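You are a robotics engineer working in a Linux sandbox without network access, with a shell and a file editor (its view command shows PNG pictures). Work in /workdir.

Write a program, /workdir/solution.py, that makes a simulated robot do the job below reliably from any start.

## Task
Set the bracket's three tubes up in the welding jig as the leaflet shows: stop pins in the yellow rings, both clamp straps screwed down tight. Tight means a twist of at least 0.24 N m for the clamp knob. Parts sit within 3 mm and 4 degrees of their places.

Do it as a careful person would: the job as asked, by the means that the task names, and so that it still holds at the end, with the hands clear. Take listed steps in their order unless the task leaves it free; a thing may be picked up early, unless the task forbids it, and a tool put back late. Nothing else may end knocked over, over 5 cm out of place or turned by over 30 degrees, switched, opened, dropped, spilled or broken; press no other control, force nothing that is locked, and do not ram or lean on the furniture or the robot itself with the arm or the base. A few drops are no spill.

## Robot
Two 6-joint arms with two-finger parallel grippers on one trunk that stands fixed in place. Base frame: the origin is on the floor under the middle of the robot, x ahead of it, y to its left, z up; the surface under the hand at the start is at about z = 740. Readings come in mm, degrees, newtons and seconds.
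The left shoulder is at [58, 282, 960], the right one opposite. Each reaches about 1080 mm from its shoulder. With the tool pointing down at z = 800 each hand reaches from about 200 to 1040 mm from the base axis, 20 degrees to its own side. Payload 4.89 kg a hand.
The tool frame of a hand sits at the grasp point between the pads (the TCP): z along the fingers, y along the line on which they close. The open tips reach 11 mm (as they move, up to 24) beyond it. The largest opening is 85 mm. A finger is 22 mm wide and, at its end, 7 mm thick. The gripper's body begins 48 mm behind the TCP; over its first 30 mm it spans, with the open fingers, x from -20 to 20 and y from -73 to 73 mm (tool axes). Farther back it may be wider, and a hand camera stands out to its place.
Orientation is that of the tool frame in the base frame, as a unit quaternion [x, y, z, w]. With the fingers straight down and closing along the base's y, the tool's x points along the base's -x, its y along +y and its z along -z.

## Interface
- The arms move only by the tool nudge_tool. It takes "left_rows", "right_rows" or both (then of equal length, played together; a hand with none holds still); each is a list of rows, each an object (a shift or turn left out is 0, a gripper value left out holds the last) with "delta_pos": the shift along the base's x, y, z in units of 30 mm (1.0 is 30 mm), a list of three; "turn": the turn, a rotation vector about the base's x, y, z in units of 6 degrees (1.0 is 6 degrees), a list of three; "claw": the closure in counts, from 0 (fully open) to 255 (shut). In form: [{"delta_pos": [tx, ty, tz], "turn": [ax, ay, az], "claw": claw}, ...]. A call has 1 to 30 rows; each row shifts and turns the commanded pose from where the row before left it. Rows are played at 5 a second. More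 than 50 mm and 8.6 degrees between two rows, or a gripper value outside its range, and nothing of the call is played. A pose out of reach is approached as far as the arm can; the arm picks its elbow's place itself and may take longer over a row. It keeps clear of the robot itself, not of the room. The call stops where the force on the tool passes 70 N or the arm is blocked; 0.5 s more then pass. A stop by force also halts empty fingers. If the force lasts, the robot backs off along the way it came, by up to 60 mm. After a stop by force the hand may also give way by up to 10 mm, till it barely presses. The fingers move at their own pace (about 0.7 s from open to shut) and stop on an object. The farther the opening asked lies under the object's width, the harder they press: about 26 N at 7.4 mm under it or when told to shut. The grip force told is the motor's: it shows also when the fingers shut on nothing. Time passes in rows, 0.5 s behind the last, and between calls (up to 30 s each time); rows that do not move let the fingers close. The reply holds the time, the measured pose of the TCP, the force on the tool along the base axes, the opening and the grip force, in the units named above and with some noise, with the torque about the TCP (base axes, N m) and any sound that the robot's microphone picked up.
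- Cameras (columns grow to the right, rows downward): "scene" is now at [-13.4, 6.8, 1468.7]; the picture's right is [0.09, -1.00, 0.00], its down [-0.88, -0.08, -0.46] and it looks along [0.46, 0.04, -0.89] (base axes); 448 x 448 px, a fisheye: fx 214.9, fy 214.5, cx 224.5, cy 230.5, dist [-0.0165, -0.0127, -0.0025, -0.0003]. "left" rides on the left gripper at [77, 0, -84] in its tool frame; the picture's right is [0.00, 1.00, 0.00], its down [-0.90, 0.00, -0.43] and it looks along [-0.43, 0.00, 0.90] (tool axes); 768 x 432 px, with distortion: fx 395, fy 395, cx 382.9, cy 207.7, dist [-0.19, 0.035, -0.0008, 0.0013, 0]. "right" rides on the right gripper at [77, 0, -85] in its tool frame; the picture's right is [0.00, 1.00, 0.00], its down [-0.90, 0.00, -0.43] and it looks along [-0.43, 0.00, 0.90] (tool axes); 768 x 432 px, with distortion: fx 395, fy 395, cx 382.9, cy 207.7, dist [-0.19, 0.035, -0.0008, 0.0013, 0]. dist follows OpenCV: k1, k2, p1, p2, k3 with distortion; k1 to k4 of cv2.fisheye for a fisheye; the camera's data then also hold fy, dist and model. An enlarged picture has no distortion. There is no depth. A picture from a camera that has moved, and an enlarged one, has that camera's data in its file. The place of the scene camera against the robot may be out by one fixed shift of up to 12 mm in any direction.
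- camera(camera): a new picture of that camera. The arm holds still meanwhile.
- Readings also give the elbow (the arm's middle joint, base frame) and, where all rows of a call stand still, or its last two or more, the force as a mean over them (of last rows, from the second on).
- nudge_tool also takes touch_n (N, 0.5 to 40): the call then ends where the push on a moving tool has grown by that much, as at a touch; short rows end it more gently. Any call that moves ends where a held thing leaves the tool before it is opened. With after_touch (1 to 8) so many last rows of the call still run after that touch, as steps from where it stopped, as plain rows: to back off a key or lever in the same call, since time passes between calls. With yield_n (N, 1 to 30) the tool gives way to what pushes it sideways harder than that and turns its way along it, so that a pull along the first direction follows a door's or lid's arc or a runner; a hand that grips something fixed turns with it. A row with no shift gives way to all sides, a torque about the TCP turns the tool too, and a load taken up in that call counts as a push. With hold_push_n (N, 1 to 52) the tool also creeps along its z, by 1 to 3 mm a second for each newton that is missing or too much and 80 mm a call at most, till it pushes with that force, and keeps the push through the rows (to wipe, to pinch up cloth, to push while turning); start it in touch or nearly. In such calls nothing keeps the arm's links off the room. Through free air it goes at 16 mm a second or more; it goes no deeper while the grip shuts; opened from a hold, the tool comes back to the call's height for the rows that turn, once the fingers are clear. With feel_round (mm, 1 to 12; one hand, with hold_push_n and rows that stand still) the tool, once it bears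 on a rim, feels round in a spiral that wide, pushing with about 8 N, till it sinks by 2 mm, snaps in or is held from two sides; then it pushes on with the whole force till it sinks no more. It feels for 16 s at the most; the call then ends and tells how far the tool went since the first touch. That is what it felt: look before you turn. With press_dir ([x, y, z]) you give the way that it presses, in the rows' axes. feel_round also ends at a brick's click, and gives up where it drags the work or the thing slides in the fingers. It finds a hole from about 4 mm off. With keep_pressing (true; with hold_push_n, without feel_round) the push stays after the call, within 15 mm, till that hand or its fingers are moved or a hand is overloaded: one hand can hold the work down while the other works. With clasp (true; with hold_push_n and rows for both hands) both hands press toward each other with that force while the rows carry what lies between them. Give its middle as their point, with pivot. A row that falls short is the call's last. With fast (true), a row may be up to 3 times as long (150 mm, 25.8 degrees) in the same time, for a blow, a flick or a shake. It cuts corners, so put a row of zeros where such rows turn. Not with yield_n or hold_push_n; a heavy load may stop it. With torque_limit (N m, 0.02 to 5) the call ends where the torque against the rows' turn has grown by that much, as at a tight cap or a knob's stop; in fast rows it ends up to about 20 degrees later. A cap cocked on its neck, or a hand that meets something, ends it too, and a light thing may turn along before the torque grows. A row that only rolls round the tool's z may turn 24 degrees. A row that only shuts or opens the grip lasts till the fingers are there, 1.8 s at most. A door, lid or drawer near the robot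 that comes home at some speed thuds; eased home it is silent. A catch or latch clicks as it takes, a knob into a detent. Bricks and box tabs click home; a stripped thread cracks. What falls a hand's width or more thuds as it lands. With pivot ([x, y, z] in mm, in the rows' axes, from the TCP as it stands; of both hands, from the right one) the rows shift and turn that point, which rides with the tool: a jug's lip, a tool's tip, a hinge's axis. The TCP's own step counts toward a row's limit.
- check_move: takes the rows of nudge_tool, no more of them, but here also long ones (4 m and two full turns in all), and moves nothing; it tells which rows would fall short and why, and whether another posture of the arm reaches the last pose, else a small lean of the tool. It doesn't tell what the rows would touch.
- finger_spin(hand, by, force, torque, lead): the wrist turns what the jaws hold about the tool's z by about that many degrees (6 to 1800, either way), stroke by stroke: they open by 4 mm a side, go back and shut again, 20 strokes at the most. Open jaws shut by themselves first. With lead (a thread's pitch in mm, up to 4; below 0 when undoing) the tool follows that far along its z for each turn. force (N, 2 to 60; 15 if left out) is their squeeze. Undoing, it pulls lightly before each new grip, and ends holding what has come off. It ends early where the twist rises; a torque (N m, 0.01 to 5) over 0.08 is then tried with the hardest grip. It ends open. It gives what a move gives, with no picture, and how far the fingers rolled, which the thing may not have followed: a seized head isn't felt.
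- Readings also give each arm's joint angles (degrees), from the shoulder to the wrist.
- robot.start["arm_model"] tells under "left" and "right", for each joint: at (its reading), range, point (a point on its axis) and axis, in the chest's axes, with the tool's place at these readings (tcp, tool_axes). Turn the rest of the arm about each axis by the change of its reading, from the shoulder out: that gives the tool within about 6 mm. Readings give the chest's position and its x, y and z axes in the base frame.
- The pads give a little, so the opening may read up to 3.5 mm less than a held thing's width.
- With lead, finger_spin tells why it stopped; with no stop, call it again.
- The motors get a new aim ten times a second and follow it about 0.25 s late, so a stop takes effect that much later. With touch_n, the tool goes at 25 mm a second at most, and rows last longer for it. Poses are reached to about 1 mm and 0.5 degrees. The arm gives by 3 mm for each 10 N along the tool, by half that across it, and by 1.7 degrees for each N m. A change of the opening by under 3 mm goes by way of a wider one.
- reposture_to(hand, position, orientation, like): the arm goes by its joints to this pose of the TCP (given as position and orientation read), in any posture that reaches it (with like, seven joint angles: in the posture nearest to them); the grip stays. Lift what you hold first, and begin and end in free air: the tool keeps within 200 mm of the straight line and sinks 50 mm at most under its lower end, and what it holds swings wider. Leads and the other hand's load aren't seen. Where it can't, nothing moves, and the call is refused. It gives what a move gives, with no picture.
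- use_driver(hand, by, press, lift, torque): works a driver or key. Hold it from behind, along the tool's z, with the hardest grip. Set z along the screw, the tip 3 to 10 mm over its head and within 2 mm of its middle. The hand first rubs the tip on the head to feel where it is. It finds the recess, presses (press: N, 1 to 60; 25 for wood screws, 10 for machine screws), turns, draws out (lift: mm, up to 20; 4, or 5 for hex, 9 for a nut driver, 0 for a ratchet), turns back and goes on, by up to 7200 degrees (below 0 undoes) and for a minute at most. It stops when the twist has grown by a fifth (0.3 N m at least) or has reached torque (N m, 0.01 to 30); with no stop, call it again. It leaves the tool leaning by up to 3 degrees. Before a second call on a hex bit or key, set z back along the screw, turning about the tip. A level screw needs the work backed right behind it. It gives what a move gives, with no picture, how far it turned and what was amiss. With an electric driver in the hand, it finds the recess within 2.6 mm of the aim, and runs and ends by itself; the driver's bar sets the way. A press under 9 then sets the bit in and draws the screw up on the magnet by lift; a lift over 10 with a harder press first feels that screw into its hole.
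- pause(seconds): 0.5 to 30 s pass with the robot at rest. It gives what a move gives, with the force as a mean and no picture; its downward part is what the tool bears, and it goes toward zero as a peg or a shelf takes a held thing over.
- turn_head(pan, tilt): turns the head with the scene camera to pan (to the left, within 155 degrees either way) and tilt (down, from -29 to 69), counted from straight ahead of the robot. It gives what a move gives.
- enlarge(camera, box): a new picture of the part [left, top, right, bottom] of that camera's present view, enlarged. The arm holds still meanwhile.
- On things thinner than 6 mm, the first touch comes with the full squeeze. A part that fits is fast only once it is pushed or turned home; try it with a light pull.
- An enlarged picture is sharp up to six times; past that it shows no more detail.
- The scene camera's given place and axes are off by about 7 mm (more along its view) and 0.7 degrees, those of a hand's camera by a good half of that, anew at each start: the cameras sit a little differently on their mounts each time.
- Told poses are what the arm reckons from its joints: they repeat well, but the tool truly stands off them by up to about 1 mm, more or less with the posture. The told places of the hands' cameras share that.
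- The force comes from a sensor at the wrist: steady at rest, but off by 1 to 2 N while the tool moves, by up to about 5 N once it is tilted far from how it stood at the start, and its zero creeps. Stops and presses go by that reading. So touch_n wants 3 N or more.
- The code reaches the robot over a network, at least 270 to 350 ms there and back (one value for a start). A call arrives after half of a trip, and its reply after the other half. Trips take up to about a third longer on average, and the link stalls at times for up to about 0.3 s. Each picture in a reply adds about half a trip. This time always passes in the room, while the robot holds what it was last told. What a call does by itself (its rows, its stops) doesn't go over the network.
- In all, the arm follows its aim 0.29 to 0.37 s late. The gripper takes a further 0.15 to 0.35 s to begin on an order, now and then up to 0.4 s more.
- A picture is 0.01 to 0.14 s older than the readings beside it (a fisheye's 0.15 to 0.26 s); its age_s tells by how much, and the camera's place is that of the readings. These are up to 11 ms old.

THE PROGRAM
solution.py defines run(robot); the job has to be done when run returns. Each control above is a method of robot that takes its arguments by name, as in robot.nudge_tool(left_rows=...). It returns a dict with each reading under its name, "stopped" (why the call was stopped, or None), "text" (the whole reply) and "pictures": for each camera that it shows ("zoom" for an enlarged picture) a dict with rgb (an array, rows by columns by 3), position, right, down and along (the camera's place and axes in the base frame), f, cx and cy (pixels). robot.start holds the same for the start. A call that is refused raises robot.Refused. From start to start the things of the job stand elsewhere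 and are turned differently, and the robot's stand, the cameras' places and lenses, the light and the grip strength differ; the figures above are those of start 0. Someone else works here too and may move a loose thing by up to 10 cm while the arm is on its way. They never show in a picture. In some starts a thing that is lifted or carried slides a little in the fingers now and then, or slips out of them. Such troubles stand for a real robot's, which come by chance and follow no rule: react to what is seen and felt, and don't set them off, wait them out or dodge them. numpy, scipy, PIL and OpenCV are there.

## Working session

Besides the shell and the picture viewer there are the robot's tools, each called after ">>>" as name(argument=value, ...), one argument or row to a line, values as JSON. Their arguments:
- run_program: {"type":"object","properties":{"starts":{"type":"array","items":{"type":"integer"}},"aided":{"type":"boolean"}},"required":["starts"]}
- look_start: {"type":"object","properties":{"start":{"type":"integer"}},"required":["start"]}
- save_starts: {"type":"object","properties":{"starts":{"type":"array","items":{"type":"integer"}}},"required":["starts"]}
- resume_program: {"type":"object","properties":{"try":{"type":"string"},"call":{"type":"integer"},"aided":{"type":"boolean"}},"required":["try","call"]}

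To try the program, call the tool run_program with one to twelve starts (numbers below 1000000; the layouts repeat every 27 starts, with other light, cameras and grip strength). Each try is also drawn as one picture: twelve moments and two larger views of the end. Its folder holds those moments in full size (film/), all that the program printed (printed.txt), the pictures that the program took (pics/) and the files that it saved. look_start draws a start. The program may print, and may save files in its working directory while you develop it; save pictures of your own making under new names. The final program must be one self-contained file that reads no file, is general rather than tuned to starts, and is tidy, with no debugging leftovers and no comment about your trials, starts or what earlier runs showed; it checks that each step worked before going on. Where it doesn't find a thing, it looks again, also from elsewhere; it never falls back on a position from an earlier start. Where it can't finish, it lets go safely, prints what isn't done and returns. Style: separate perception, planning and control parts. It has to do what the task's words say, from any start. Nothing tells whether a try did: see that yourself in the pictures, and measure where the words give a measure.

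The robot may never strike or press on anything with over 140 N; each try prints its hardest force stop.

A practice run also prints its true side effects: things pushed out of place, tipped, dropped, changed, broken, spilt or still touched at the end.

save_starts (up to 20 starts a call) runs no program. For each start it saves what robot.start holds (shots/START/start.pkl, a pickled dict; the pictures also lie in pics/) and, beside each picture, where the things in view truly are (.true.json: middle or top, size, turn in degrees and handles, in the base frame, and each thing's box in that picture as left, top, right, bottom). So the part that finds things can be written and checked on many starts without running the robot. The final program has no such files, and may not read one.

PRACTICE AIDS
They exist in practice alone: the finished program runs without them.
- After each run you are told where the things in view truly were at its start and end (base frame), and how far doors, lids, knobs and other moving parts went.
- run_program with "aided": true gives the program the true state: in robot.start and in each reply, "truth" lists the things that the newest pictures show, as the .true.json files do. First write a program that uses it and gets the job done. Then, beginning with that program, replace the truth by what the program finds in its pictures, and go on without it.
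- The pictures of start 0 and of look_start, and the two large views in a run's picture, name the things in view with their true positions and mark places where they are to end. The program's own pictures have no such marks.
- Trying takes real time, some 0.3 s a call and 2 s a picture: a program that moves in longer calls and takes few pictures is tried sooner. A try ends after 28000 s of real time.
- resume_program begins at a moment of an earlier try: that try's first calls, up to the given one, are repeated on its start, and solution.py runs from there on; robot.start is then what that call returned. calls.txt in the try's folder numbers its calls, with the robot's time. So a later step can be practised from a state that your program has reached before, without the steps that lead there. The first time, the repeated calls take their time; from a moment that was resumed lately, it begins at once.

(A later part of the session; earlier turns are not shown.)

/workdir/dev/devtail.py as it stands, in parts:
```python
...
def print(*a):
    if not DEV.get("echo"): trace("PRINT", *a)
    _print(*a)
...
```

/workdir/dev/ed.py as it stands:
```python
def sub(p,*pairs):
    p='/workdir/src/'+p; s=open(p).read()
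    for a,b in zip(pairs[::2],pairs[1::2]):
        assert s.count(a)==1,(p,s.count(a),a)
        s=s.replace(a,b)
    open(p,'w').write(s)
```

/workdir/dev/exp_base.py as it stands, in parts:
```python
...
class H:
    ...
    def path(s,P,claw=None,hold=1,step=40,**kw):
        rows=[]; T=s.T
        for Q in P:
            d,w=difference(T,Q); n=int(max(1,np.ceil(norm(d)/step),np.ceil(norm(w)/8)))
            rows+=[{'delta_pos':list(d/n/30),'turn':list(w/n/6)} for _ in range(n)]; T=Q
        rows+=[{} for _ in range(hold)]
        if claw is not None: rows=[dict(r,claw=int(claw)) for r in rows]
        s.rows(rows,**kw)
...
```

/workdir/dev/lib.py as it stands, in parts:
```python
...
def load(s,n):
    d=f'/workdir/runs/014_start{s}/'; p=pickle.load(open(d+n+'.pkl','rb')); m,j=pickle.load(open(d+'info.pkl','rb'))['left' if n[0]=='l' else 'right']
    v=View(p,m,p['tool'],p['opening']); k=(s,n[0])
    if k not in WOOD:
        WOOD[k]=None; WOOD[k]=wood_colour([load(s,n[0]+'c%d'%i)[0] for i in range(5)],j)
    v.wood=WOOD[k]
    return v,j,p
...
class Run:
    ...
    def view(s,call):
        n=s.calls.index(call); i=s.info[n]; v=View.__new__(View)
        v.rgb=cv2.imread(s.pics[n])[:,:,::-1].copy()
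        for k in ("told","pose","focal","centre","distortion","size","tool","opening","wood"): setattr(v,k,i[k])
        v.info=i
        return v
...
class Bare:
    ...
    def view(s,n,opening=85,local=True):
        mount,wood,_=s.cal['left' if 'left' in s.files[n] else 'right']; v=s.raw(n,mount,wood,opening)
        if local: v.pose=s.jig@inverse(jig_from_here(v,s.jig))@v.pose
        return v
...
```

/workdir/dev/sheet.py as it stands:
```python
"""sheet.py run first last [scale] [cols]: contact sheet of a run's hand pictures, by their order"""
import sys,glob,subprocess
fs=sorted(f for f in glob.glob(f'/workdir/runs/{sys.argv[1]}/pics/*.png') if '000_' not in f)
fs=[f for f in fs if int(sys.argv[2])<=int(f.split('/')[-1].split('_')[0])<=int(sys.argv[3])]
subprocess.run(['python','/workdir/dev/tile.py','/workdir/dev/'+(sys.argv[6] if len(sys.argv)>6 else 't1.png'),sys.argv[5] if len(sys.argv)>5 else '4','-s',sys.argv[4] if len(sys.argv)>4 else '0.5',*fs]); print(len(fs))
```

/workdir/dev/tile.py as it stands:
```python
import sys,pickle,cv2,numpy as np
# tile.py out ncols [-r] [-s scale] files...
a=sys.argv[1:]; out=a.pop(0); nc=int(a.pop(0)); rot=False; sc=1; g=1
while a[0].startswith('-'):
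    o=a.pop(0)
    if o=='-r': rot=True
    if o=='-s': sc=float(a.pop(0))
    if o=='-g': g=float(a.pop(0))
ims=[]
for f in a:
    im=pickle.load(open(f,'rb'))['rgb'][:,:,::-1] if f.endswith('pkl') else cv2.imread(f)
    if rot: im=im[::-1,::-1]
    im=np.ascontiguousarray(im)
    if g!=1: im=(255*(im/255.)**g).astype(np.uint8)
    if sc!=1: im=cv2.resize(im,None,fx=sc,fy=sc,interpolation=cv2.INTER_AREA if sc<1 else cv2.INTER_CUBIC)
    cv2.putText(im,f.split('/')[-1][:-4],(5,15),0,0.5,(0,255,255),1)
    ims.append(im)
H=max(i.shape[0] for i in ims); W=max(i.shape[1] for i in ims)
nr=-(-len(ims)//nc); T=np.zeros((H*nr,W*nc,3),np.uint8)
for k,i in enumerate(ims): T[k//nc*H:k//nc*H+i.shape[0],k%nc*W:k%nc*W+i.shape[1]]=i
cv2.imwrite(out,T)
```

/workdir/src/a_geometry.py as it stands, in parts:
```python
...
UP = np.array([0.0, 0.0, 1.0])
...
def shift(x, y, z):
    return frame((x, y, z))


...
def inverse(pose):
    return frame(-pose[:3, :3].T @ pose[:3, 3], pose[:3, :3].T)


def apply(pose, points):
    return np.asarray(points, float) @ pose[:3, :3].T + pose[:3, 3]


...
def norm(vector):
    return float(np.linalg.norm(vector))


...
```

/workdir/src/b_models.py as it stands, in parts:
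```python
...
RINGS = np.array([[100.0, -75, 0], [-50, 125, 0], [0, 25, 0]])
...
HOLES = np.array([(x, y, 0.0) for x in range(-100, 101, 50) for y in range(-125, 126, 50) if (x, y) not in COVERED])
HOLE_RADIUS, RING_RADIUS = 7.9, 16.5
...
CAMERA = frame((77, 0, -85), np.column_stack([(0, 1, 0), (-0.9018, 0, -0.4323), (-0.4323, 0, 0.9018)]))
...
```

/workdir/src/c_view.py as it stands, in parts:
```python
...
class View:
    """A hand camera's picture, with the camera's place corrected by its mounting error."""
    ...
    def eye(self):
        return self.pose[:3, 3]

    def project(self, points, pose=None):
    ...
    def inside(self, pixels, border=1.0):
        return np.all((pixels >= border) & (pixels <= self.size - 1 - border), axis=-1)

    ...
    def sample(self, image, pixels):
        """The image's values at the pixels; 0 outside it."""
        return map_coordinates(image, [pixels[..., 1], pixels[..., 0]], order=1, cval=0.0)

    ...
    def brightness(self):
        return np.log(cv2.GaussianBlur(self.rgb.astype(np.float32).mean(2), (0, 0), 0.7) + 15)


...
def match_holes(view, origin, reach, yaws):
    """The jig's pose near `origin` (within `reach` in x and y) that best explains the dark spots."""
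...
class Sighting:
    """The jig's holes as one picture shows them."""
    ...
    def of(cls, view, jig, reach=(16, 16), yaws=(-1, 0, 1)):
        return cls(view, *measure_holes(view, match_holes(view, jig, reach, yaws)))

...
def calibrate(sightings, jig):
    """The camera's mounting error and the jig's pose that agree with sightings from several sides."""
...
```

View /workdir/dev/t1.png

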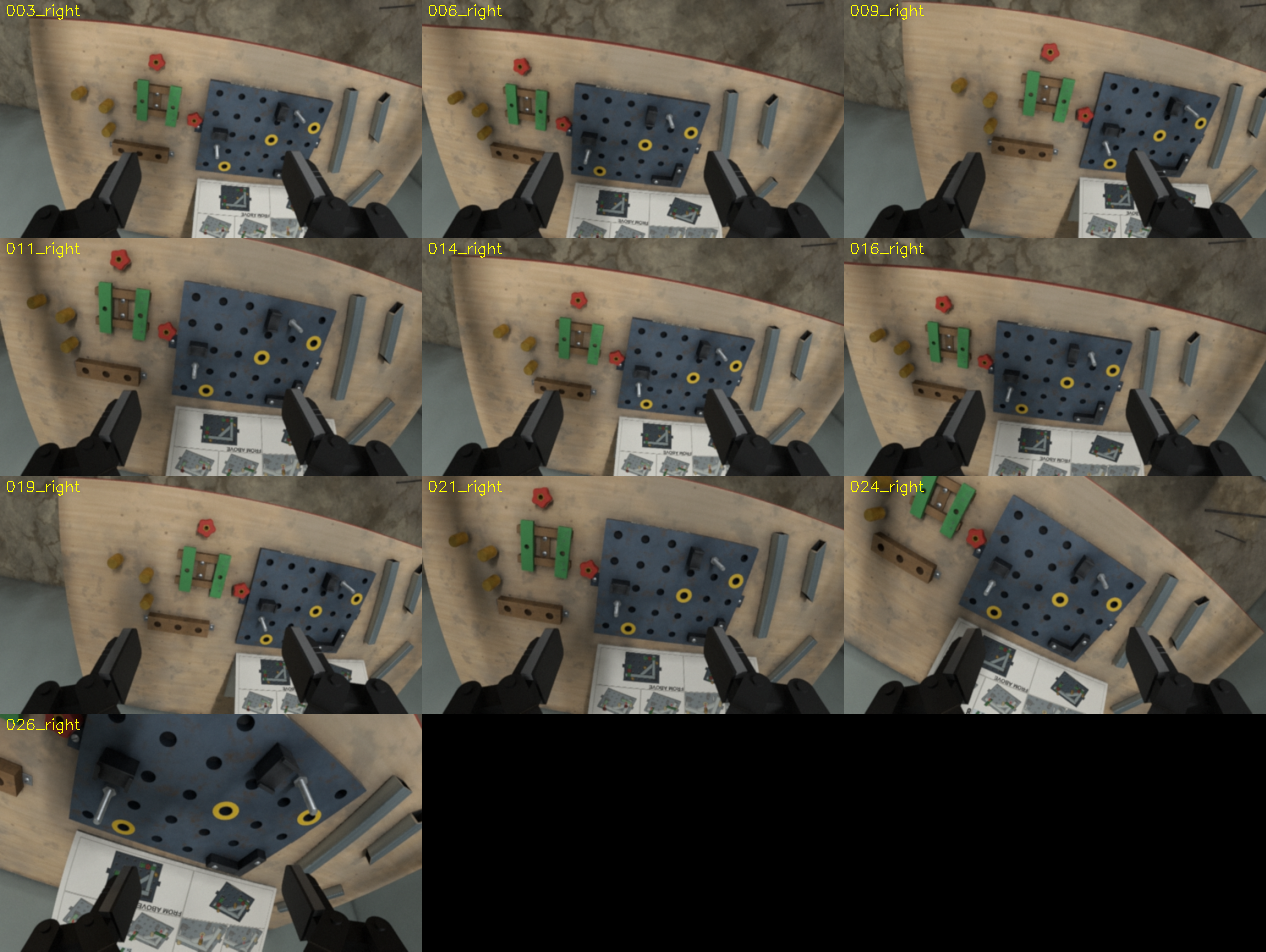

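```bash
cd /workdir && sed -n 60,158p src/c_view.py; sed -n 188,215p src/c_view.py; cat dev/lib.py; grep -n "def calibration_poses" -A22 src/e_plan.py
```

```text
        grid = np.stack([*np.meshgrid(xs, ys, indexing="ij"), np.zeros((len(xs), len(ys)))], -1)
        pixels = self.project(apply(origin, grid)).astype(np.float32)
        return cv2.remap(image, pixels[..., 0], pixels[..., 1], cv2.INTER_LINEAR)

    @cached_property
    def hand(self):
        return [solid.at(self.tool) for solid in (*fingers(round(self.opening)), PALM)]

    @cached_property
    def channels(self):
        return cv2.split(self.rgb.astype(np.float32))

    @cached_property
    def log_colour(self):
        return np.log(cv2.GaussianBlur(self.rgb.astype(np.float32), (0, 0), 0.8) + 4)

    @cached_property
    def likeness(self):
        """How much each pixel looks like each material, from 0 to 1, judged against the bench's wood."""
        red, green, blue = np.moveaxis(self.log_colour - self.wood.astype(np.float32), -1, 0)
        cold, vivid = (blue - red) / 0.56, 2 * green - red - blue
        warm = red - green + 0.4 * vivid > 0
        neutral = ramp(np.abs(vivid), 0.3, 0.2)
        unpainted = np.maximum(ramp(cv2.GaussianBlur(vivid, (0, 0), 1.3), -0.04, 0), ramp(green, -0.2, 0.1))
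        steel = ramp(cold, 0.4, 0.64) * ramp(cold, 0.95, 0.8) * ramp(green, -1.3, -0.8) * neutral * unpainted
        glare = ramp(self.rgb.min(2).astype(np.float32), 230, 245)
        return {"gold": ramp(vivid, 0.1, 0.44) * warm,
                "green": ramp(vivid, 0.2, 0.8) * ~warm,
                "red": ramp(-vivid, 0.15, 0.6),
                "steel": np.maximum(steel, glare),
                "grey": ramp(cold, 0.15, 0.35) * ramp(cold, 0.95, 0.8) * neutral}

    def brightness(self):
        return np.log(cv2.GaussianBlur(self.rgb.astype(np.float32).mean(2), (0, 0), 0.7) + 15)


def hole_evidence(view, origin, xs, ys):
    """A plan view that is high on dark spots the size of the jig's holes."""
    step = xs[1] - xs[0]
    plan = view.plan_view(view.brightness(), origin, xs, ys)
    spots = cv2.GaussianBlur(plan, (0, 0), 11 / step) - cv2.GaussianBlur(plan, (0, 0), 3.5 / step)
    valid = cv2.erode((plan > 2).astype(np.uint8), np.ones((int(24 / step),) * 2, np.uint8))
    return cv2.GaussianBlur(np.clip(spots, -0.1, 0.3) * valid, (0, 0), 4 / step)


def match_holes(view, origin, reach, yaws):
    """The jig's pose near `origin` (within `reach` in x and y) that best explains the dark spots."""
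    step, half = 2.0, 100
    xs, ys = (np.arange(-r - half * step, r + half * step + 1, step) for r in reach)
    evidence = hole_evidence(view, origin, xs, ys)
    rgb = view.rgb.astype(np.float32) + 15
    yellow = view.plan_view(np.clip(np.log(rgb[..., 1] / rgb[..., 2]) - 0.6, 0, 0.3), origin, xs, ys)
    yellow = cv2.GaussianBlur(yellow, (0, 0), 14 / step)
    rows, columns = len(xs) - 2 * half, len(ys) - 2 * half
    best = (-np.inf, None)
    for yaw in yaws:
        score = np.zeros((rows, columns), np.float32)
        for image, places, weight in ((evidence, HOLES, 1.0), (yellow, RINGS, 4.0)):
            for i, j, _ in np.round(apply(turn("z", yaw), places) / step).astype(int) + half:
                score += weight * image[i:i + rows, j:j + columns]
        i, j = np.unravel_index(score.argmax(), score.shape)
        if score[i, j] > best[0]:
            best = (score[i, j], origin @ shift(xs[i + half], ys[j + half], 0) @ turn("z", yaw))
    return best[1]


def measure_holes(view, jig, slack=4.0):
    """The jig's holes that show clearly, as their places in the jig and their pixels."""
    image = view.brightness()
    angles = np.linspace(0, 2 * np.pi, 40, endpoint=False)
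    spokes = np.column_stack([np.cos(angles), np.sin(angles), np.zeros(40)])
    design = spokes + UP
    places, pixels = [], []
    for hole in HOLES:
        ringed = any(np.array_equal(hole, ring) for ring in RINGS)
        radius, sign = (RING_RADIUS, -1) if ringed else (HOLE_RADIUS, 1)
        centre = hole.copy()
        for span in (slack, 2.0, 1.5):
            radii = np.arange(radius - span - 0.5, radius + span + 0.5, 0.1)
            at = view.project(apply(jig, centre + spokes[:, None] * radii[:, None]))
            if not view.inside(at).all():
                break
            profile = view.sample(image, at)
            rise = sign * (profile[:, 10:] - profile[:, :-10])
            found = radii[rise.argmax(1) + 5]
            weights = np.ones(40)
            for _ in range(8):
                fit = np.linalg.lstsq(design * weights[:, None], found * weights, rcond=None)[0]
                errors = found - design @ fit
                weights = 1 / np.hypot(1, errors / 0.25)
            centre[:2] += fit[:2]
        else:
            if (np.abs(errors) < 0.55).mean() > 0.8 and abs(fit[2] - radius) < 0.9 and np.median(rise.max(1)) > 0.04:
                places.append(hole)
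                pixels.append(view.project(apply(jig, centre)))
    return np.array(places).reshape(-1, 3), np.array(pixels).reshape(-1, 2)


@dataclass


def jig_from_here(view, jig):
    """The jig's pose as this one picture has it, which takes out the arm's local error."""
    sighting = Sighting(view, *measure_holes(view, jig, 3.0))
    if len(sighting.places) < 3:
        return jig

    def pose(x):
        return frame(x[:3]) @ jig @ turn("z", x[3])

    fit = least_squares(lambda x: np.r_[sighting.errors(pose(x)) / 0.3, x / [1.0, 1.0, 0.5, 0.1]],
                        np.zeros(4), loss="soft_l1")
    return pose(fit.x)
import sys,pickle,json,glob,time,os
for f in sorted(glob.glob('/workdir/src/*.py')): exec(compile(open(f).read(),f,'exec'))
np.set_printoptions(suppress=True,linewidth=200,precision=1)
WOOD={}
def load(s,n):
    d=f'/workdir/runs/014_start{s}/'; p=pickle.load(open(d+n+'.pkl','rb')); m,j=pickle.load(open(d+'info.pkl','rb'))['left' if n[0]=='l' else 'right']
    v=View(p,m,p['tool'],p['opening']); k=(s,n[0])
    if k not in WOOD:
        WOOD[k]=None; WOOD[k]=wood_colour([load(s,n[0]+'c%d'%i)[0] for i in range(5)],j)
    v.wood=WOOD[k]
    return v,j,p
def wire(im,v,solid,col=(0,255,255),sc=1,off=(0,0)):
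    P=solid.points; D=np.abs(P@solid.planes[:,:3].T+solid.planes[:,3])<0.02
    for i in range(len(P)):
        for k in range(i):
            if (D[i]&D[k]).sum()>=2:
                X=P[i]+np.linspace(0,1,12)[:,None]*(P[k]-P[i])
                if (((X-v.eye)@v.pose[:3,2])<10).any(): continue
                q=(v.project(X)+0.5-off)*sc-0.5
                cv2.polylines(im,[np.round(q*16).astype(np.int32)],False,col,1,cv2.LINE_AA,4)
def big(v,sc=2): return cv2.resize(v.rgb[:,:,::-1],None,fx=sc,fy=sc,interpolation=cv2.INTER_CUBIC)
def tile(ims,nc,out='/workdir/dev/t1.png'):
    H=max(i.shape[0] for i in ims); W=max(i.shape[1] for i in ims); nr=-(-len(ims)//nc); T=np.zeros((H*nr,W*nc,3),np.uint8)
    for k,i in enumerate(ims): T[k//nc*H:k//nc*H+i.shape[0],k%nc*W:k%nc*W+i.shape[1]]=i if i.ndim==3 else i[...,None]
    cv2.imwrite(out,T)
NAMES={'stop pin':PIN,'clamp knob':KNOB,'clamp strap':STRAP,'long leg tube':LONG,'short leg tube':SHORT,'mitred brace':BRACE}
def true_pose(t):
    k=NAMES[t['name']]; c=np.array(t['centre'],float)
    if 'foot_top_z' in t and not t['tilt']: c[2]=np.mean(t['foot_top_z'])
    P=frame(c)@turn('z',t['yaw'])
    if k is PIN: P=P@shift(0,0,7)
    return k,P
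def sil(v,solids,pose=np.eye(4)):
    m=np.zeros(v.rgb.shape[:2],np.uint8)
    for s in solids:
        X=apply(pose,s.skin(30) if norm(s.high-s.low)>60 else s.points)
        if (((X-v.eye)@v.pose[:3,2])<10).any(): continue
        cv2.fillConvexPoly(m,cv2.convexHull(np.round(v.project(X)).astype(np.int32)),1)
    return m
def draw(im,v,kind,pose,sc=1,col=(255,0,255)):
    P,N,_=silhouette(kind,pose,v); q=(v.project(P)+0.5)*sc-0.5
    for x in q[v.inside(v.project(P))]: cv2.circle(im,tuple(np.round(x*16).astype(int).tolist()),10,col,-1,cv2.LINE_AA,4)
def err(part,truth):
    c=[(t,*true_pose(t)) for t in truth if NAMES.get(t['name']) is part.kind]
    X=apply(part.pose,(0,0,-7)) if part.kind is PIN else part.centre
    t,k,P=min(c,key=lambda e:norm(np.array(e[0]['centre'])-X)); ctr=np.array(t['centre'],float); ctr[2]=np.mean(t['foot_top_z'])
    lean=angle_between(part.pose[:3,2],UP); dy=wrapped(heading(part.pose[:3,0])-t['yaw']+18*(k is KNOB),{PIN:1e-9,KNOB:72,BRACE:360}.get(k,180))
    return f"{k.name[-5:]} {X-ctr} dyaw {dy:.1f} lean {lean:.0f}/{t['tilt']}"
def trace(*a): print(*a)
def truth_error(*a): return ''
BYNAME={k.name:k for k in KINDS}
class Run:
    def __init__(s,d):
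        s.d=d if d[0]=='/' else '/workdir/runs/'+d; s.info=pickle.load(open(s.d+'/views.pkl','rb'))
        s.pics=[f for f in sorted(glob.glob(s.d+'/pics/*.png')) if '/000_' not in f]
        s.calls=[i['call'] for i in s.info]
    def view(s,call):
        n=s.calls.index(call); i=s.info[n]; v=View.__new__(View)
        v.rgb=cv2.imread(s.pics[n])[:,:,::-1].copy()
        for k in ("told","pose","focal","centre","distortion","size","tool","opening","wood"): setattr(v,k,i[k])
        v.info=i
        return v
    def scene(s,call):
        i=s.info[s.calls.index(call)]; sc=Scene(i['jig']); sc.leaflet=Solid(i['leaflet']); sc.parts=[Part(BYNAME[n],p.copy(),pl) for n,p,pl in i['parts']]
        return sc
    def before(s,call,n=2): return [c for c in s.calls if c<=call][-n:]
class Bare:
    """a run of the final build: views rebuilt from the saved pictures alone"""
    def __init__(s,d):
        s.d='/workdir/runs/'+d; s.files={int(f.split('/')[-1].split('_')[0]):f for f in sorted(glob.glob(s.d+'/pics/*.png')) if '/000_' not in f}
        cache=s.d+'/bare.pkl'
        if not os.path.exists(cache):
            out={}; jig=None
            for hand in ('right','left'):
                ns=[n for n,f in s.files.items() if hand in f][:6 if hand=='right' else 5]
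                V=[s.raw(n,np.eye(4),None) for n in ns]
                if jig is None: jig=match_holes(V.pop(0),shift(850,20,756),(180,220),range(-20,21,2))
                S=[x for x in (Sighting.of(v,jig) for v in V) if len(x.places)>=6]
                mount,jig=calibrate(S,jig)
                for v in V: v.pose=v.told@mount
                wood=wood_colour(V,jig)
                for v in V: v.wood=wood
                out[hand]=(mount,wood,jig); out.setdefault('V',[]).extend(V)
            jig=between(out['right'][2],jig,0.5); leaf=find_leaflet(out.pop('V'),jig)
            pickle.dump((out,jig,leaf),open(cache,'wb'))
        s.cal,s.jig,s.leaf=pickle.load(open(cache,'rb'))
    def raw(s,n,mount,wood,opening=85):
        f=s.files[n]; p=json.load(open(f[:-3]+'json')); p['rgb']=cv2.imread(f)[:,:,::-1].copy()
        v=View(p,mount,None,opening,wood); v.tool=v.told@inverse(CAMERA); return v
    def view(s,n,opening=85,local=True):
        mount,wood,_=s.cal['left' if 'left' in s.files[n] else 'right']; v=s.raw(n,mount,wood,opening)
        if local: v.pose=s.jig@inverse(jig_from_here(v,s.jig))@v.pose
        return v
    def scene(s,placed):
        sc=Scene(s.jig); sc.leaflet=LEAFLET.at(s.leaf)
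        sc.parts=[Part(st.kind,moved(s.jig@st.place,-7*UP*(st.kind is KNOB)),True) for st in STEPS[:placed]]
        return sc
def say(m): return f"{m.kind.name} {m.pose[:3,3]} z-axis {m.pose[:3,2].round(2)} y {m.pose[:3,1].round(2)} yaw {heading(m.pose[:3,0]):.0f} seen {m.seen} found {m.found} share {m.share:.2f} good {m.good} whole {m.whole}"
287:def calibration_poses(arm, jig):
288-    """Tool poses that show the jig from different sides and with the hand turned differently."""
289-    bearing, side = heading(jig[:3, 3] - arm.shoulder), np.sign(arm.shoulder[1])
290-    for yaw, tilt, distance in ((0, 0, 400), (0, 25, 250), (90, -5, 300), (-90, -5, 300), (-150, -35, 330)):
291-        attitude = turn("z", bearing + side * yaw) @ turn("y", -tilt) @ FINGERS_DOWN
292-        camera = attitude @ CAMERA @ turn("x", 7)
293-        posture = arm.postures(moved(attitude, jig[:3, 3] - distance * camera[:3, 2] - camera[:3, 3]))
294-        posture[1] -= max(15 - arm.spare_reach(posture), 0)
295-        yield arm.pose(posture)
296-
297-
298-@lru_cache(maxsize=None)
299-def outlooks():
300-    """Tool attitudes that put a point well above the fingers in the picture, and the line of sight of each."""
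301-    sight = (CAMERA @ turn("x", 10))[:3, :3]
302-    directions = [np.eye(4)] + [turn("z", way) @ turn("y", tilt) @ turn("z", -way)
303-                                for tilt in (12, 22, 32, 42, 52) for way in range(0, 360, 20)]
304-    cameras = np.array([(way @ turn("z", spin) @ turn("x", 180))[:3, :3]
305-                        for way in directions for spin in range(0, 360, 15)])
306-    return np.array([frame(axes=camera @ sight.T) for camera in cameras]), cameras[:, :, 2]
307-
308-
309-def plan_look(scene, arm, now, points, towards, distance):
```

```bash
cd /workdir && cat > dev/holes1.py <<'EOF'
exec(open('/workdir/dev/lib.py').read())
from multiprocessing import Pool
def raw(f):
    p=json.load(open(f[:-3]+'json')); p['rgb']=cv2.imread(f)[:,:,::-1].copy()
    v=View(p,np.eye(4),None,85,None); v.tool=v.told@inverse(CAMERA); return v
def one(d):
    cv2.setNumThreads(1)
    fs=[f for f in sorted(glob.glob(d+'/pics/*.png')) if '/000_' not in f]
    R=[f for f in fs if 'right' in f]; L=[f for f in fs if 'left' in f]
    nl=int(os.path.basename(L[0]).split('_')[0]); R=[f for f in R if int(os.path.basename(f).split('_')[0])<nl]
    first=[]
    for f in R[:-5]:
        v=raw(f); jig=match_holes(v,shift(850,20,756),(180,220),range(-20,21,2)); first.append(len(Sighting.of(v,jig).places))
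    r=[len(Sighting.of(raw(f),jig).places) for f in R[-5:]]; l=[len(Sighting.of(raw(f),jig).places) for f in L[:5]]
    return os.path.basename(d),first,r,l
ds=sorted(d for d in glob.glob('/workdir/runs/*') if any(t in d for t in ('start10','start540','start81')) and int(os.path.basename(d)[:3])>=29 and len(glob.glob(d+'/pics/*.png'))>60)
with Pool(os.cpu_count()) as p:
    for r in p.imap(one,ds): print(*r)
EOF
nproc; time OMP_NUM_THREADS=1 python dev/holes1.py
```

```text
2
029_start1001 [22] [22, 17, 20, 21, 21] [19, 21, 20, 17, 21]
029_start1002 [21] [22, 17, 20, 21, 21] [18, 21, 20, 17, 21]
029_start1003 [23] [22, 17, 20, 21, 22] [22, 21, 20, 22, 21]
029_start1004 [22] [22, 18, 21, 21, 21] [22, 20, 20, 22, 21]
029_start1005 [22] [22, 17, 21, 21, 21] [22, 13, 16, 16, 21]
029_start1006 [22] [22, 17, 20, 21, 21] [22, 21, 20, 21, 21]
030_start1007 [20] [23, 19, 19, 20, 21] [22, 20, 20, 21, 22]
030_start1008 [23] [22, 17, 21, 21, 21] [22, 20, 20, 22, 21]
030_start1009 [22] [22, 17, 20, 21, 21] [14, 17, 19, 16, 21]
030_start1010 [17] [22, 19, 18, 20, 21] [23, 19, 21, 21, 23]
030_start1011 [9] [22, 18, 21, 20, 21] [23, 20, 20, 22, 22]
030_start1012 [18] [23, 18, 21, 21, 22] [15, 19, 18, 16, 21]
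030_start1013 [12] [23, 17, 20, 20, 21] [21, 20, 20, 17, 21]
035_start1014 [5, 3, 3, 14] [18, 18, 21, 19, 21] [21, 21, 20, 22, 21]
035_start1015 [7, 10] [18, 19, 21, 19, 22] [18, 20, 20, 16, 22]
035_start1016 [15] [22, 17, 20, 20, 21] [17, 20, 20, 17, 21]
035_start1017 [23] [22, 17, 20, 21, 21] [22, 21, 20, 20, 21]
035_start1018 [23] [22, 17, 20, 21, 21] [22, 13, 17, 16, 21]
035_start1019 [3, 3, 4, 9] [11, 13, 11, 12, 18] [22, 21, 20, 21, 21]
035_start1020 [22] [22, 17, 20, 20, 21] [22, 21, 20, 22, 21]
036_start1021 [15] [22, 18, 20, 20, 21] [22, 20, 20, 21, 21]
036_start1022 [19] [22, 17, 20, 21, 22] [10, 19, 20, 17, 21]
036_start1023 [22] [22, 15, 20, 21, 22] [23, 21, 20, 22, 21]
036_start1024 [14] [23, 17, 21, 21, 21] [8, 15, 15, 13, 12]
036_start1025 [4, 5, 3, 16] [16, 17, 20, 20, 21] [22, 20, 20, 21, 22]
036_start1026 [19] [22, 17, 20, 21, 22] [12, 20, 20, 18, 21]
036_start1027 [22] [22, 17, 20, 21, 21] [22, 21, 20, 22, 21]
039_start54002 [15] [22, 17, 20, 20, 21] [22, 20, 20, 19, 21]
039_start54003 [21] [22, 17, 20, 21, 21] [22, 21, 20, 22, 21]
039_start54004 [20] [22, 17, 20, 21, 22] [22, 21, 20, 22, 21]
039_start54005 [11] [21, 18, 20, 20, 21] [15, 21, 18, 17, 21]
039_start54006 [23] [22, 17, 21, 21, 21] [22, 20, 20, 22, 21]
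039_start54007 [22] [22, 17, 20, 21, 22] [11, 15, 17, 11, 21]
039_start54008 [18] [23, 18, 20, 21, 21] [22, 20, 20, 21, 23]
040_start54009 [22] [22, 18, 20, 21, 21] [12, 19, 17, 14, 19]
040_start54010 [18] [22, 17, 20, 20, 21] [13, 20, 19, 17, 21]
040_start54011 [17] [22, 19, 18, 20, 21] [21, 19, 20, 20, 22]
040_start54012 [10] [22, 18, 21, 19, 22] [23, 19, 20, 22, 22]
040_start54013 [19] [23, 17, 21, 21, 21] [23, 20, 20, 22, 22]
040_start54014 [16] [23, 18, 21, 21, 21] [23, 19, 20, 22, 22]
042_start54007 [23] [22, 17, 20, 21, 22] [9, 14, 17, 12, 21]
042_start54008 [16] [23, 18, 20, 21, 21] [22, 21, 20, 21, 23]
047_start81000 [18] [22, 17, 20, 20, 22] [23, 21, 20, 22, 21]
047_start81001 [17] [22, 17, 20, 20, 21] [22, 21, 20, 22, 21]
047_start81002 [18] [22, 18, 20, 20, 21] [22, 12, 20, 22, 21]
047_start81003 [10] [21, 17, 19, 18, 21] [22, 20, 20, 22, 21]
047_start81004 [19] [22, 17, 20, 20, 21] [21, 20, 20, 19, 21]
047_start81005 [11] [18, 17, 20, 20, 21] [22, 20, 20, 22, 22]
047_start81006 [11] [20, 18, 20, 20, 21] [22, 20, 20, 22, 21]
047_start81007 [23] [22, 18, 20, 21, 22] [22, 21, 20, 23, 21]
048_start81008 [2, 3, 3, 7, 3, 3, 3, 8] [10, 16, 15, 17, 22] [22, 20, 20, 21, 23]
048_start81009 [23] [22, 19, 20, 21, 21] [22, 20, 20, 17, 21]
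048_start81010 [18] [22, 17, 20, 20, 21] [22, 21, 20, 22, 21]
048_start81011 [7, 12] [19, 18, 19, 18, 21] [22, 20, 21, 21, 22]
048_start81012 [20] [23, 19, 21, 20, 22] [22, 20, 20, 22, 22]
048_start81013 [16] [23, 17, 21, 21, 22] [22, 20, 20, 21, 23]
048_start81014 [14] [23, 17, 21, 20, 21] [22, 20, 20, 22, 21]
048_start81015 [20] [23, 17, 21, 21, 21] [22, 21, 20, 22, 22]
real	0m34.676s
user	0m51.387s
sys	0m6.013s
```

```bash
cd /workdir && cat > dev/holes2.py <<'EOF'
exec(open('/workdir/dev/lib.py').read())
np.set_printoptions(precision=3)
def raw(f):
    p=json.load(open(f[:-3]+'json')); p['rgb']=cv2.imread(f)[:,:,::-1].copy()
    v=View(p,np.eye(4),None,85,None); v.tool=v.told@inverse(CAMERA); return v
def stats(view,jig,slack=4.0):
    image = view.brightness()
    angles = np.linspace(0, 2 * np.pi, 40, endpoint=False)
    spokes = np.column_stack([np.cos(angles), np.sin(angles), np.zeros(40)])
    design = spokes + UP
    out=[]
    for hole in HOLES:
        ringed = any(np.array_equal(hole, ring) for ring in RINGS)
        radius, sign = (RING_RADIUS, -1) if ringed else (HOLE_RADIUS, 1)
        centre = hole.copy()
        for span in (slack, 2.0, 1.5):
            radii = np.arange(radius - span - 0.5, radius + span + 0.5, 0.1)
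            at = view.project(apply(jig, centre + spokes[:, None] * radii[:, None]))
            if not view.inside(at).all(): break
            profile = view.sample(image, at)
            rise = sign * (profile[:, 10:] - profile[:, :-10])
            found = radii[rise.argmax(1) + 5]
            weights = np.ones(40)
            for _ in range(8):
                fit = np.linalg.lstsq(design * weights[:, None], found * weights, rcond=None)[0]
                errors = found - design @ fit
                weights = 1 / np.hypot(1, errors / 0.25)
            centre[:2] += fit[:2]
        else:
            out.append([(np.abs(errors) < 0.55).mean(), fit[2]-radius, np.median(rise.max(1)), norm(apply(jig,hole)-view.eye)/view.focal, *(centre-hole)[:2]])
    return np.array(out)
if __name__=='__main__':
  for d,n in (('048_start81008',0),('048_start81008',3),('048_start81008',8),('035_start1019',0),('035_start1019',4),('035_start1014',0),('048_start81009',0)):
    f=[f for f in sorted(glob.glob('/workdir/runs/'+d+'/pics/*right.png')) if '/000_' not in f][n]
    v=raw(f); jig=match_holes(v,shift(850,20,756),(180,220),range(-20,21,2)); jig=match_holes(v,jig,(16,16),(-1,0,1))
    s=stats(v,jig); print(d,n,jig[:3,3],len(s),'round ok',(s[:,0]>0.8).sum(),'radius ok',(abs(s[:,1])<0.9).sum(),'rise ok',(s[:,2]>0.04).sum(),'median',np.median(s,0))
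EOF
python dev/holes2.py; grep -n "HOLE_RADIUS\|RING_RADIUS" src/*.py
```

```text
048_start81008 0 [858.  98. 756.] 23 round ok 22 radius ok 3 rise ok 23 median [ 0.975 -1.429  0.182  1.394  0.998  0.329]
048_start81008 3 [860. 100. 756.] 23 round ok 23 radius ok 7 rise ok 23 median [ 0.975 -1.054  0.243  1.145  0.984 -1.263]
048_start81008 8 [862. 100. 756.] 23 round ok 23 radius ok 10 rise ok 23 median [ 0.975 -0.935  0.247  1.106 -0.121 -0.583]
035_start1019 0 [812.  -4. 756.] 23 round ok 23 radius ok 3 rise ok 23 median [ 0.95  -1.136  0.225  1.274  0.326  0.834]
035_start1019 4 [814.  -2. 756.] 22 round ok 22 radius ok 11 rise ok 22 median [ 0.988 -0.895  0.288  1.048 -0.278  0.48 ]
035_start1014 0 [862.  52. 756.] 23 round ok 22 radius ok 5 rise ok 23 median [ 0.925 -1.098  0.213  1.365 -0.443  0.092]
048_start81009 0 [816.  40. 756.] 23 round ok 23 radius ok 23 rise ok 23 median [ 0.925 -0.586  0.286  1.318 -0.464  0.018]
src/b_models.py:165:HOLE_RADIUS, RING_RADIUS = 7.9, 16.5
src/b_models.py:187:RING_MARKS = [turned_body((RING_RADIUS + 1, -0.2), (RING_RADIUS + 1, 0.2), count=12).at(frame(ring)) for ring in RINGS]
src/c_view.py:135:        radius, sign = (RING_RADIUS, -1) if ringed else (HOLE_RADIUS, 1)
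```

```bash
cd /workdir && cat > dev/holes3.py <<'EOF'
exec(open('/workdir/dev/lib.py').read())
np.set_printoptions(precision=2)
from multiprocessing import Pool
def raw(f):
    p=json.load(open(f[:-3]+'json')); p['rgb']=cv2.imread(f)[:,:,::-1].copy()
    v=View(p,np.eye(4),None,85,None); v.tool=v.told@inverse(CAMERA); return v
def one(d):
    cv2.setNumThreads(1)
    fs=[f for f in sorted(glob.glob(d+'/pics/*.png')) if '/000_' not in f]
    R=[f for f in fs if 'right' in f]; L=[f for f in fs if 'left' in f]
    nl=int(os.path.basename(L[0]).split('_')[0]); R=[f for f in R if int(os.path.basename(f).split('_')[0])<nl]
    first=[]
    for f in R[:-5]:
        v=raw(f); jig=match_holes(v,shift(850,20,756),(180,220),range(-20,21,2)); first.append(len(Sighting.of(v,jig).places))
    out=[]
    for F in (R[-5:],L[:5]):
        S=[Sighting.of(raw(f),jig) for f in F]; m,jig=calibrate([s for s in S if len(s.places)>=6],jig); out.append(([len(s.places) for s in S],jig[:3,3].copy(),m))
    return os.path.basename(d),first,out
ds=sorted(d for d in glob.glob('/workdir/runs/*') if any(t in d for t in ('start10','start540','start81')) and int(os.path.basename(d)[:3])>=29 and len(glob.glob(d+'/pics/*.png'))>60)
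with Pool(2) as p: pickle.dump(p.map(one,ds),open(sys.argv[1],'wb'))
EOF
export OMP_NUM_THREADS=1; python dev/holes3.py dev/h_old.pkl
python - <<'EOF'
exec(open('dev/ed.py').read())
sub('c_view.py','''            if (np.abs(errors) < 0.55).mean() > 0.8 and abs(fit[2] - radius) < 0.9 and np.median(rise.max(1)) > 0.04:
''','''            blur = max(0.9, 1.5 * norm(apply(jig, hole) - view.eye) / view.focal)
            if (np.abs(errors) < 0.55).mean() > 0.8 and abs(fit[2] - radius) < blur and np.median(rise.max(1)) > 0.04:
''')
EOF
python dev/holes3.py dev/h_new.pkl
python - <<'EOF'
import pickle,numpy as np
np.set_printoptions(precision=2,suppress=True,linewidth=200)
A=pickle.load(open('dev/h_old.pkl','rb'));B=pickle.load(open('dev/h_new.pkl','rb'))
E=[]
for a,b in zip(A,B):
    d=[np.linalg.norm(a[2][i][1]-b[2][i][1]) for i in (0,1)]; m=[np.linalg.norm(a[2][i][2][:3,3]-b[2][i][2][:3,3]) for i in (0,1)]
    tr=lambda p:np.array([round((p[0]-813)/50)*50+813,round(p[1]/50)*50,756])
    E.append([[x[2][i][1]-tr(x[2][i][1]) for i in (0,1)] for x in (a,b)])
    if min(a[1])<12 or min(a[2][1][0])<13 or max(d+m)>0.15: print(a[0],a[1],b[1],b[2][0][0],b[2][1][0],np.array(d),np.array(m))
E=np.array(E); print('min first',min(min(b[1]) for b in B)); print('old mean/sd',E[:,0].mean(0),E[:,0].std(0)); print('new',E[:,1].mean(0),E[:,1].std(0))
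EOF
```

```text
029_start1001 [22] [23] [22, 17, 20, 21, 21] [22, 21, 20, 22, 21] [0.   0.08] [0.   0.18]
029_start1002 [21] [21] [22, 17, 20, 21, 21] [22, 21, 20, 22, 22] [0.   0.24] [0.   0.34]
030_start1011 [9] [23] [23, 18, 21, 21, 21] [23, 20, 20, 22, 22] [0.02 0.  ] [0.04 0.01]
030_start1012 [18] [18] [23, 18, 21, 21, 22] [22, 20, 20, 22, 22] [0.   0.04] [0.   0.17]
035_start1014 [5, 3, 3, 14] [22, 21, 23, 23] [23, 18, 21, 21, 21] [22, 21, 20, 22, 21] [0.02 0.02] [0.07 0.03]
035_start1015 [7, 10] [23, 21] [23, 19, 21, 21, 22] [22, 20, 20, 21, 22] [0.02 0.04] [0.06 0.1 ]
035_start1016 [15] [23] [22, 17, 20, 21, 21] [22, 21, 20, 22, 21] [0.02 0.1 ] [0.08 0.26]
035_start1019 [3, 3, 4, 9] [23, 21, 23, 23] [22, 17, 20, 21, 21] [22, 21, 20, 22, 21] [0.07 0.02] [0.25 0.08]
036_start1022 [19] [19] [22, 17, 20, 21, 22] [23, 21, 20, 22, 21] [0.   0.02] [0.   0.07]
036_start1024 [14] [20] [23, 17, 21, 21, 21] [23, 19, 20, 22, 21] [0.   0.08] [0.   0.15]
036_start1025 [4, 5, 3, 16] [23, 21, 20, 23] [22, 17, 20, 21, 21] [22, 20, 20, 22, 22] [0.01 0.  ] [0.05 0.01]
036_start1026 [19] [21] [22, 18, 20, 21, 22] [22, 21, 20, 22, 21] [0.02 0.03] [0.1  0.05]
039_start54005 [11] [23] [22, 18, 21, 21, 21] [22, 21, 20, 22, 22] [0.02 0.11] [0.1  0.36]
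039_start54007 [22] [22] [22, 17, 20, 21, 22] [22, 20, 20, 18, 21] [0.   0.04] [0.   0.17]
040_start54009 [22] [23] [22, 18, 20, 21, 21] [22, 20, 20, 22, 21] [0.   0.08] [0.   0.18]
040_start54012 [10] [23] [23, 18, 21, 20, 22] [23, 19, 20, 22, 22] [0.03 0.  ] [0.1  0.01]
042_start54007 [23] [23] [22, 17, 20, 21, 22] [22, 21, 20, 18, 21] [0.   0.02] [0.   0.13]
047_start81002 [18] [23] [22, 18, 20, 21, 21] [22, 12, 20, 22, 21] [0.01 0.01] [0.06 0.06]
047_start81003 [10] [23] [22, 18, 20, 21, 21] [22, 20, 20, 22, 21] [0.04 0.01] [0.1  0.02]
047_start81005 [11] [22] [22, 18, 20, 21, 21] [22, 20, 20, 22, 22] [0.01 0.01] [0.04 0.02]
047_start81006 [11] [22] [22, 18, 20, 21, 21] [22, 20, 20, 22, 21] [0.01 0.01] [0.03 0.01]
048_start81008 [2, 3, 3, 7, 3, 3, 3, 8] [22, 22, 19, 23, 22, 22, 20, 23] [23, 18, 20, 21, 22] [22, 20, 20, 21, 23] [0.07 0.  ] [0.15 0.01]
048_start81009 [23] [23] [22, 19, 20, 21, 21] [22, 20, 20, 22, 21] [0.   0.06] [0.   0.15]
048_start81011 [7, 12] [17, 20] [21, 18, 19, 18, 21] [23, 21, 21, 21, 22] [0.02 0.02] [0.03 0.06]
min first 17
old mean/sd [[ 0.15 -0.21  0.2 ]
 [ 0.15 -0.22 -0.41]] [[0.54 0.84 0.5 ]
 [0.49 0.66 0.57]]
new [[ 0.15 -0.21  0.21]
 [ 0.15 -0.22 -0.39]] [[0.54 0.84 0.5 ]
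 [0.48 0.66 0.56]]
```

```bash
cd /workdir && cat dev/callof.py; ls runs/047_start81004/pics/*.png | sed 's/.*\///; s/.png//' | tr '\n' ' '; echo; ls runs/047_start81007/pics/*.png | sed 's/.*\///; s/.png//' | tr '\n' ' '
```

```text
import sys,glob
d='/workdir/runs/'+sys.argv[1]
pics=sorted(f.split('/')[-1][:-4] for f in glob.glob(d+'/pics/*.png') if '000_' not in f)
L=[l.split() for l in open(d+'/calls.txt')]; L=[l for l in L if l[0].isdigit()]
it=iter(pics)
for l in L:
    p=next(it) if l[3]=='camera' else ''
    l.append(p)
i=[k for k,l in enumerate(L) if l[-1].startswith(sys.argv[2])][0]
for l in L[i-8:i+16]: print(' '.join(l))
000_left 000_right 000_scene 004_right 006_right 009_right 011_right 015_right 017_right 024_left 026_left 029_left 032_left 034_left 039_left 043_left 046_left 051_left 054_left 058_left 062_right 065_right 067_right 071_right 076_right 087_right 089_right 092_right 094_right 097_right 100_right 105_right 116_right 118_right 120_right 123_right 125_right 128_right 133_right 158_right 160_right 164_left 166_left 168_left 173_left 177_left 199_left 201_left 203_left 205_left 209_left 212_left 216_left 240_left 242_left 246_right 248_right 250_right 253_right 257_right 269_right 271_right 274_right 276_right 278_right 281_right 286_right 294_right 296_right 298_right 301_right 303_right 306_right 312_right 314_right 317_right 319_right 321_right 324_right 328_right 338_right 340_right 342_right 344_right 346_right 349_right 352_right 354_right 356_right 359_right 363_right 372_right 374_right 376_right 433_right 435_right 437_right 439_right 441_right 446_right 450_right 458_right 460_right 463_left 523_left 525_left 528_left 530_left 
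000_left 000_right 000_scene 004_right 006_right 009_right 012_right 015_right 017_right 023_left 025_left 028_left 031_left 033_left 037_left 041_left 044_left 049_left 052_left 056_left 060_right 063_right 065_right 068_right 070_right 074_right 078_right 088_right 091_right 093_right 097_right 099_right 103_right 107_right 118_right 120_right 124_left 126_left 129_left 132_left 137_left 161_left 163_left 166_left 168_left 170_left 173_left 178_left 202_left 204_left 206_left 209_left 211_left 215_left 219_left 225_left 234_left 236_left 238_left 242_left 247_left 270_left 272_left 276_right 278_right 280_right 284_right 289_right 301_right 304_right 306_right 308_right 310_right 314_right 318_right 327_right 329_right 332_right 334_right 336_right 339_right 343_right 354_right 356_right 358_right 360_right 362_right 365_right 368_right 371_right 373_right 376_right 380_right 389_right 391_right 393_right 455_right 457_right 459_right 461_right 463_right 466_right 471_right 480_right 482_right 485_left 541_left 543_left 545_left 547_left 
```

```bash
cd /workdir && python dev/sheet.py 047_start81004 274 330 0.5 4 t1.png; python dev/sheet.py 047_start81007 206 272 0.5 4 t2.png
```

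```text
18
13
```

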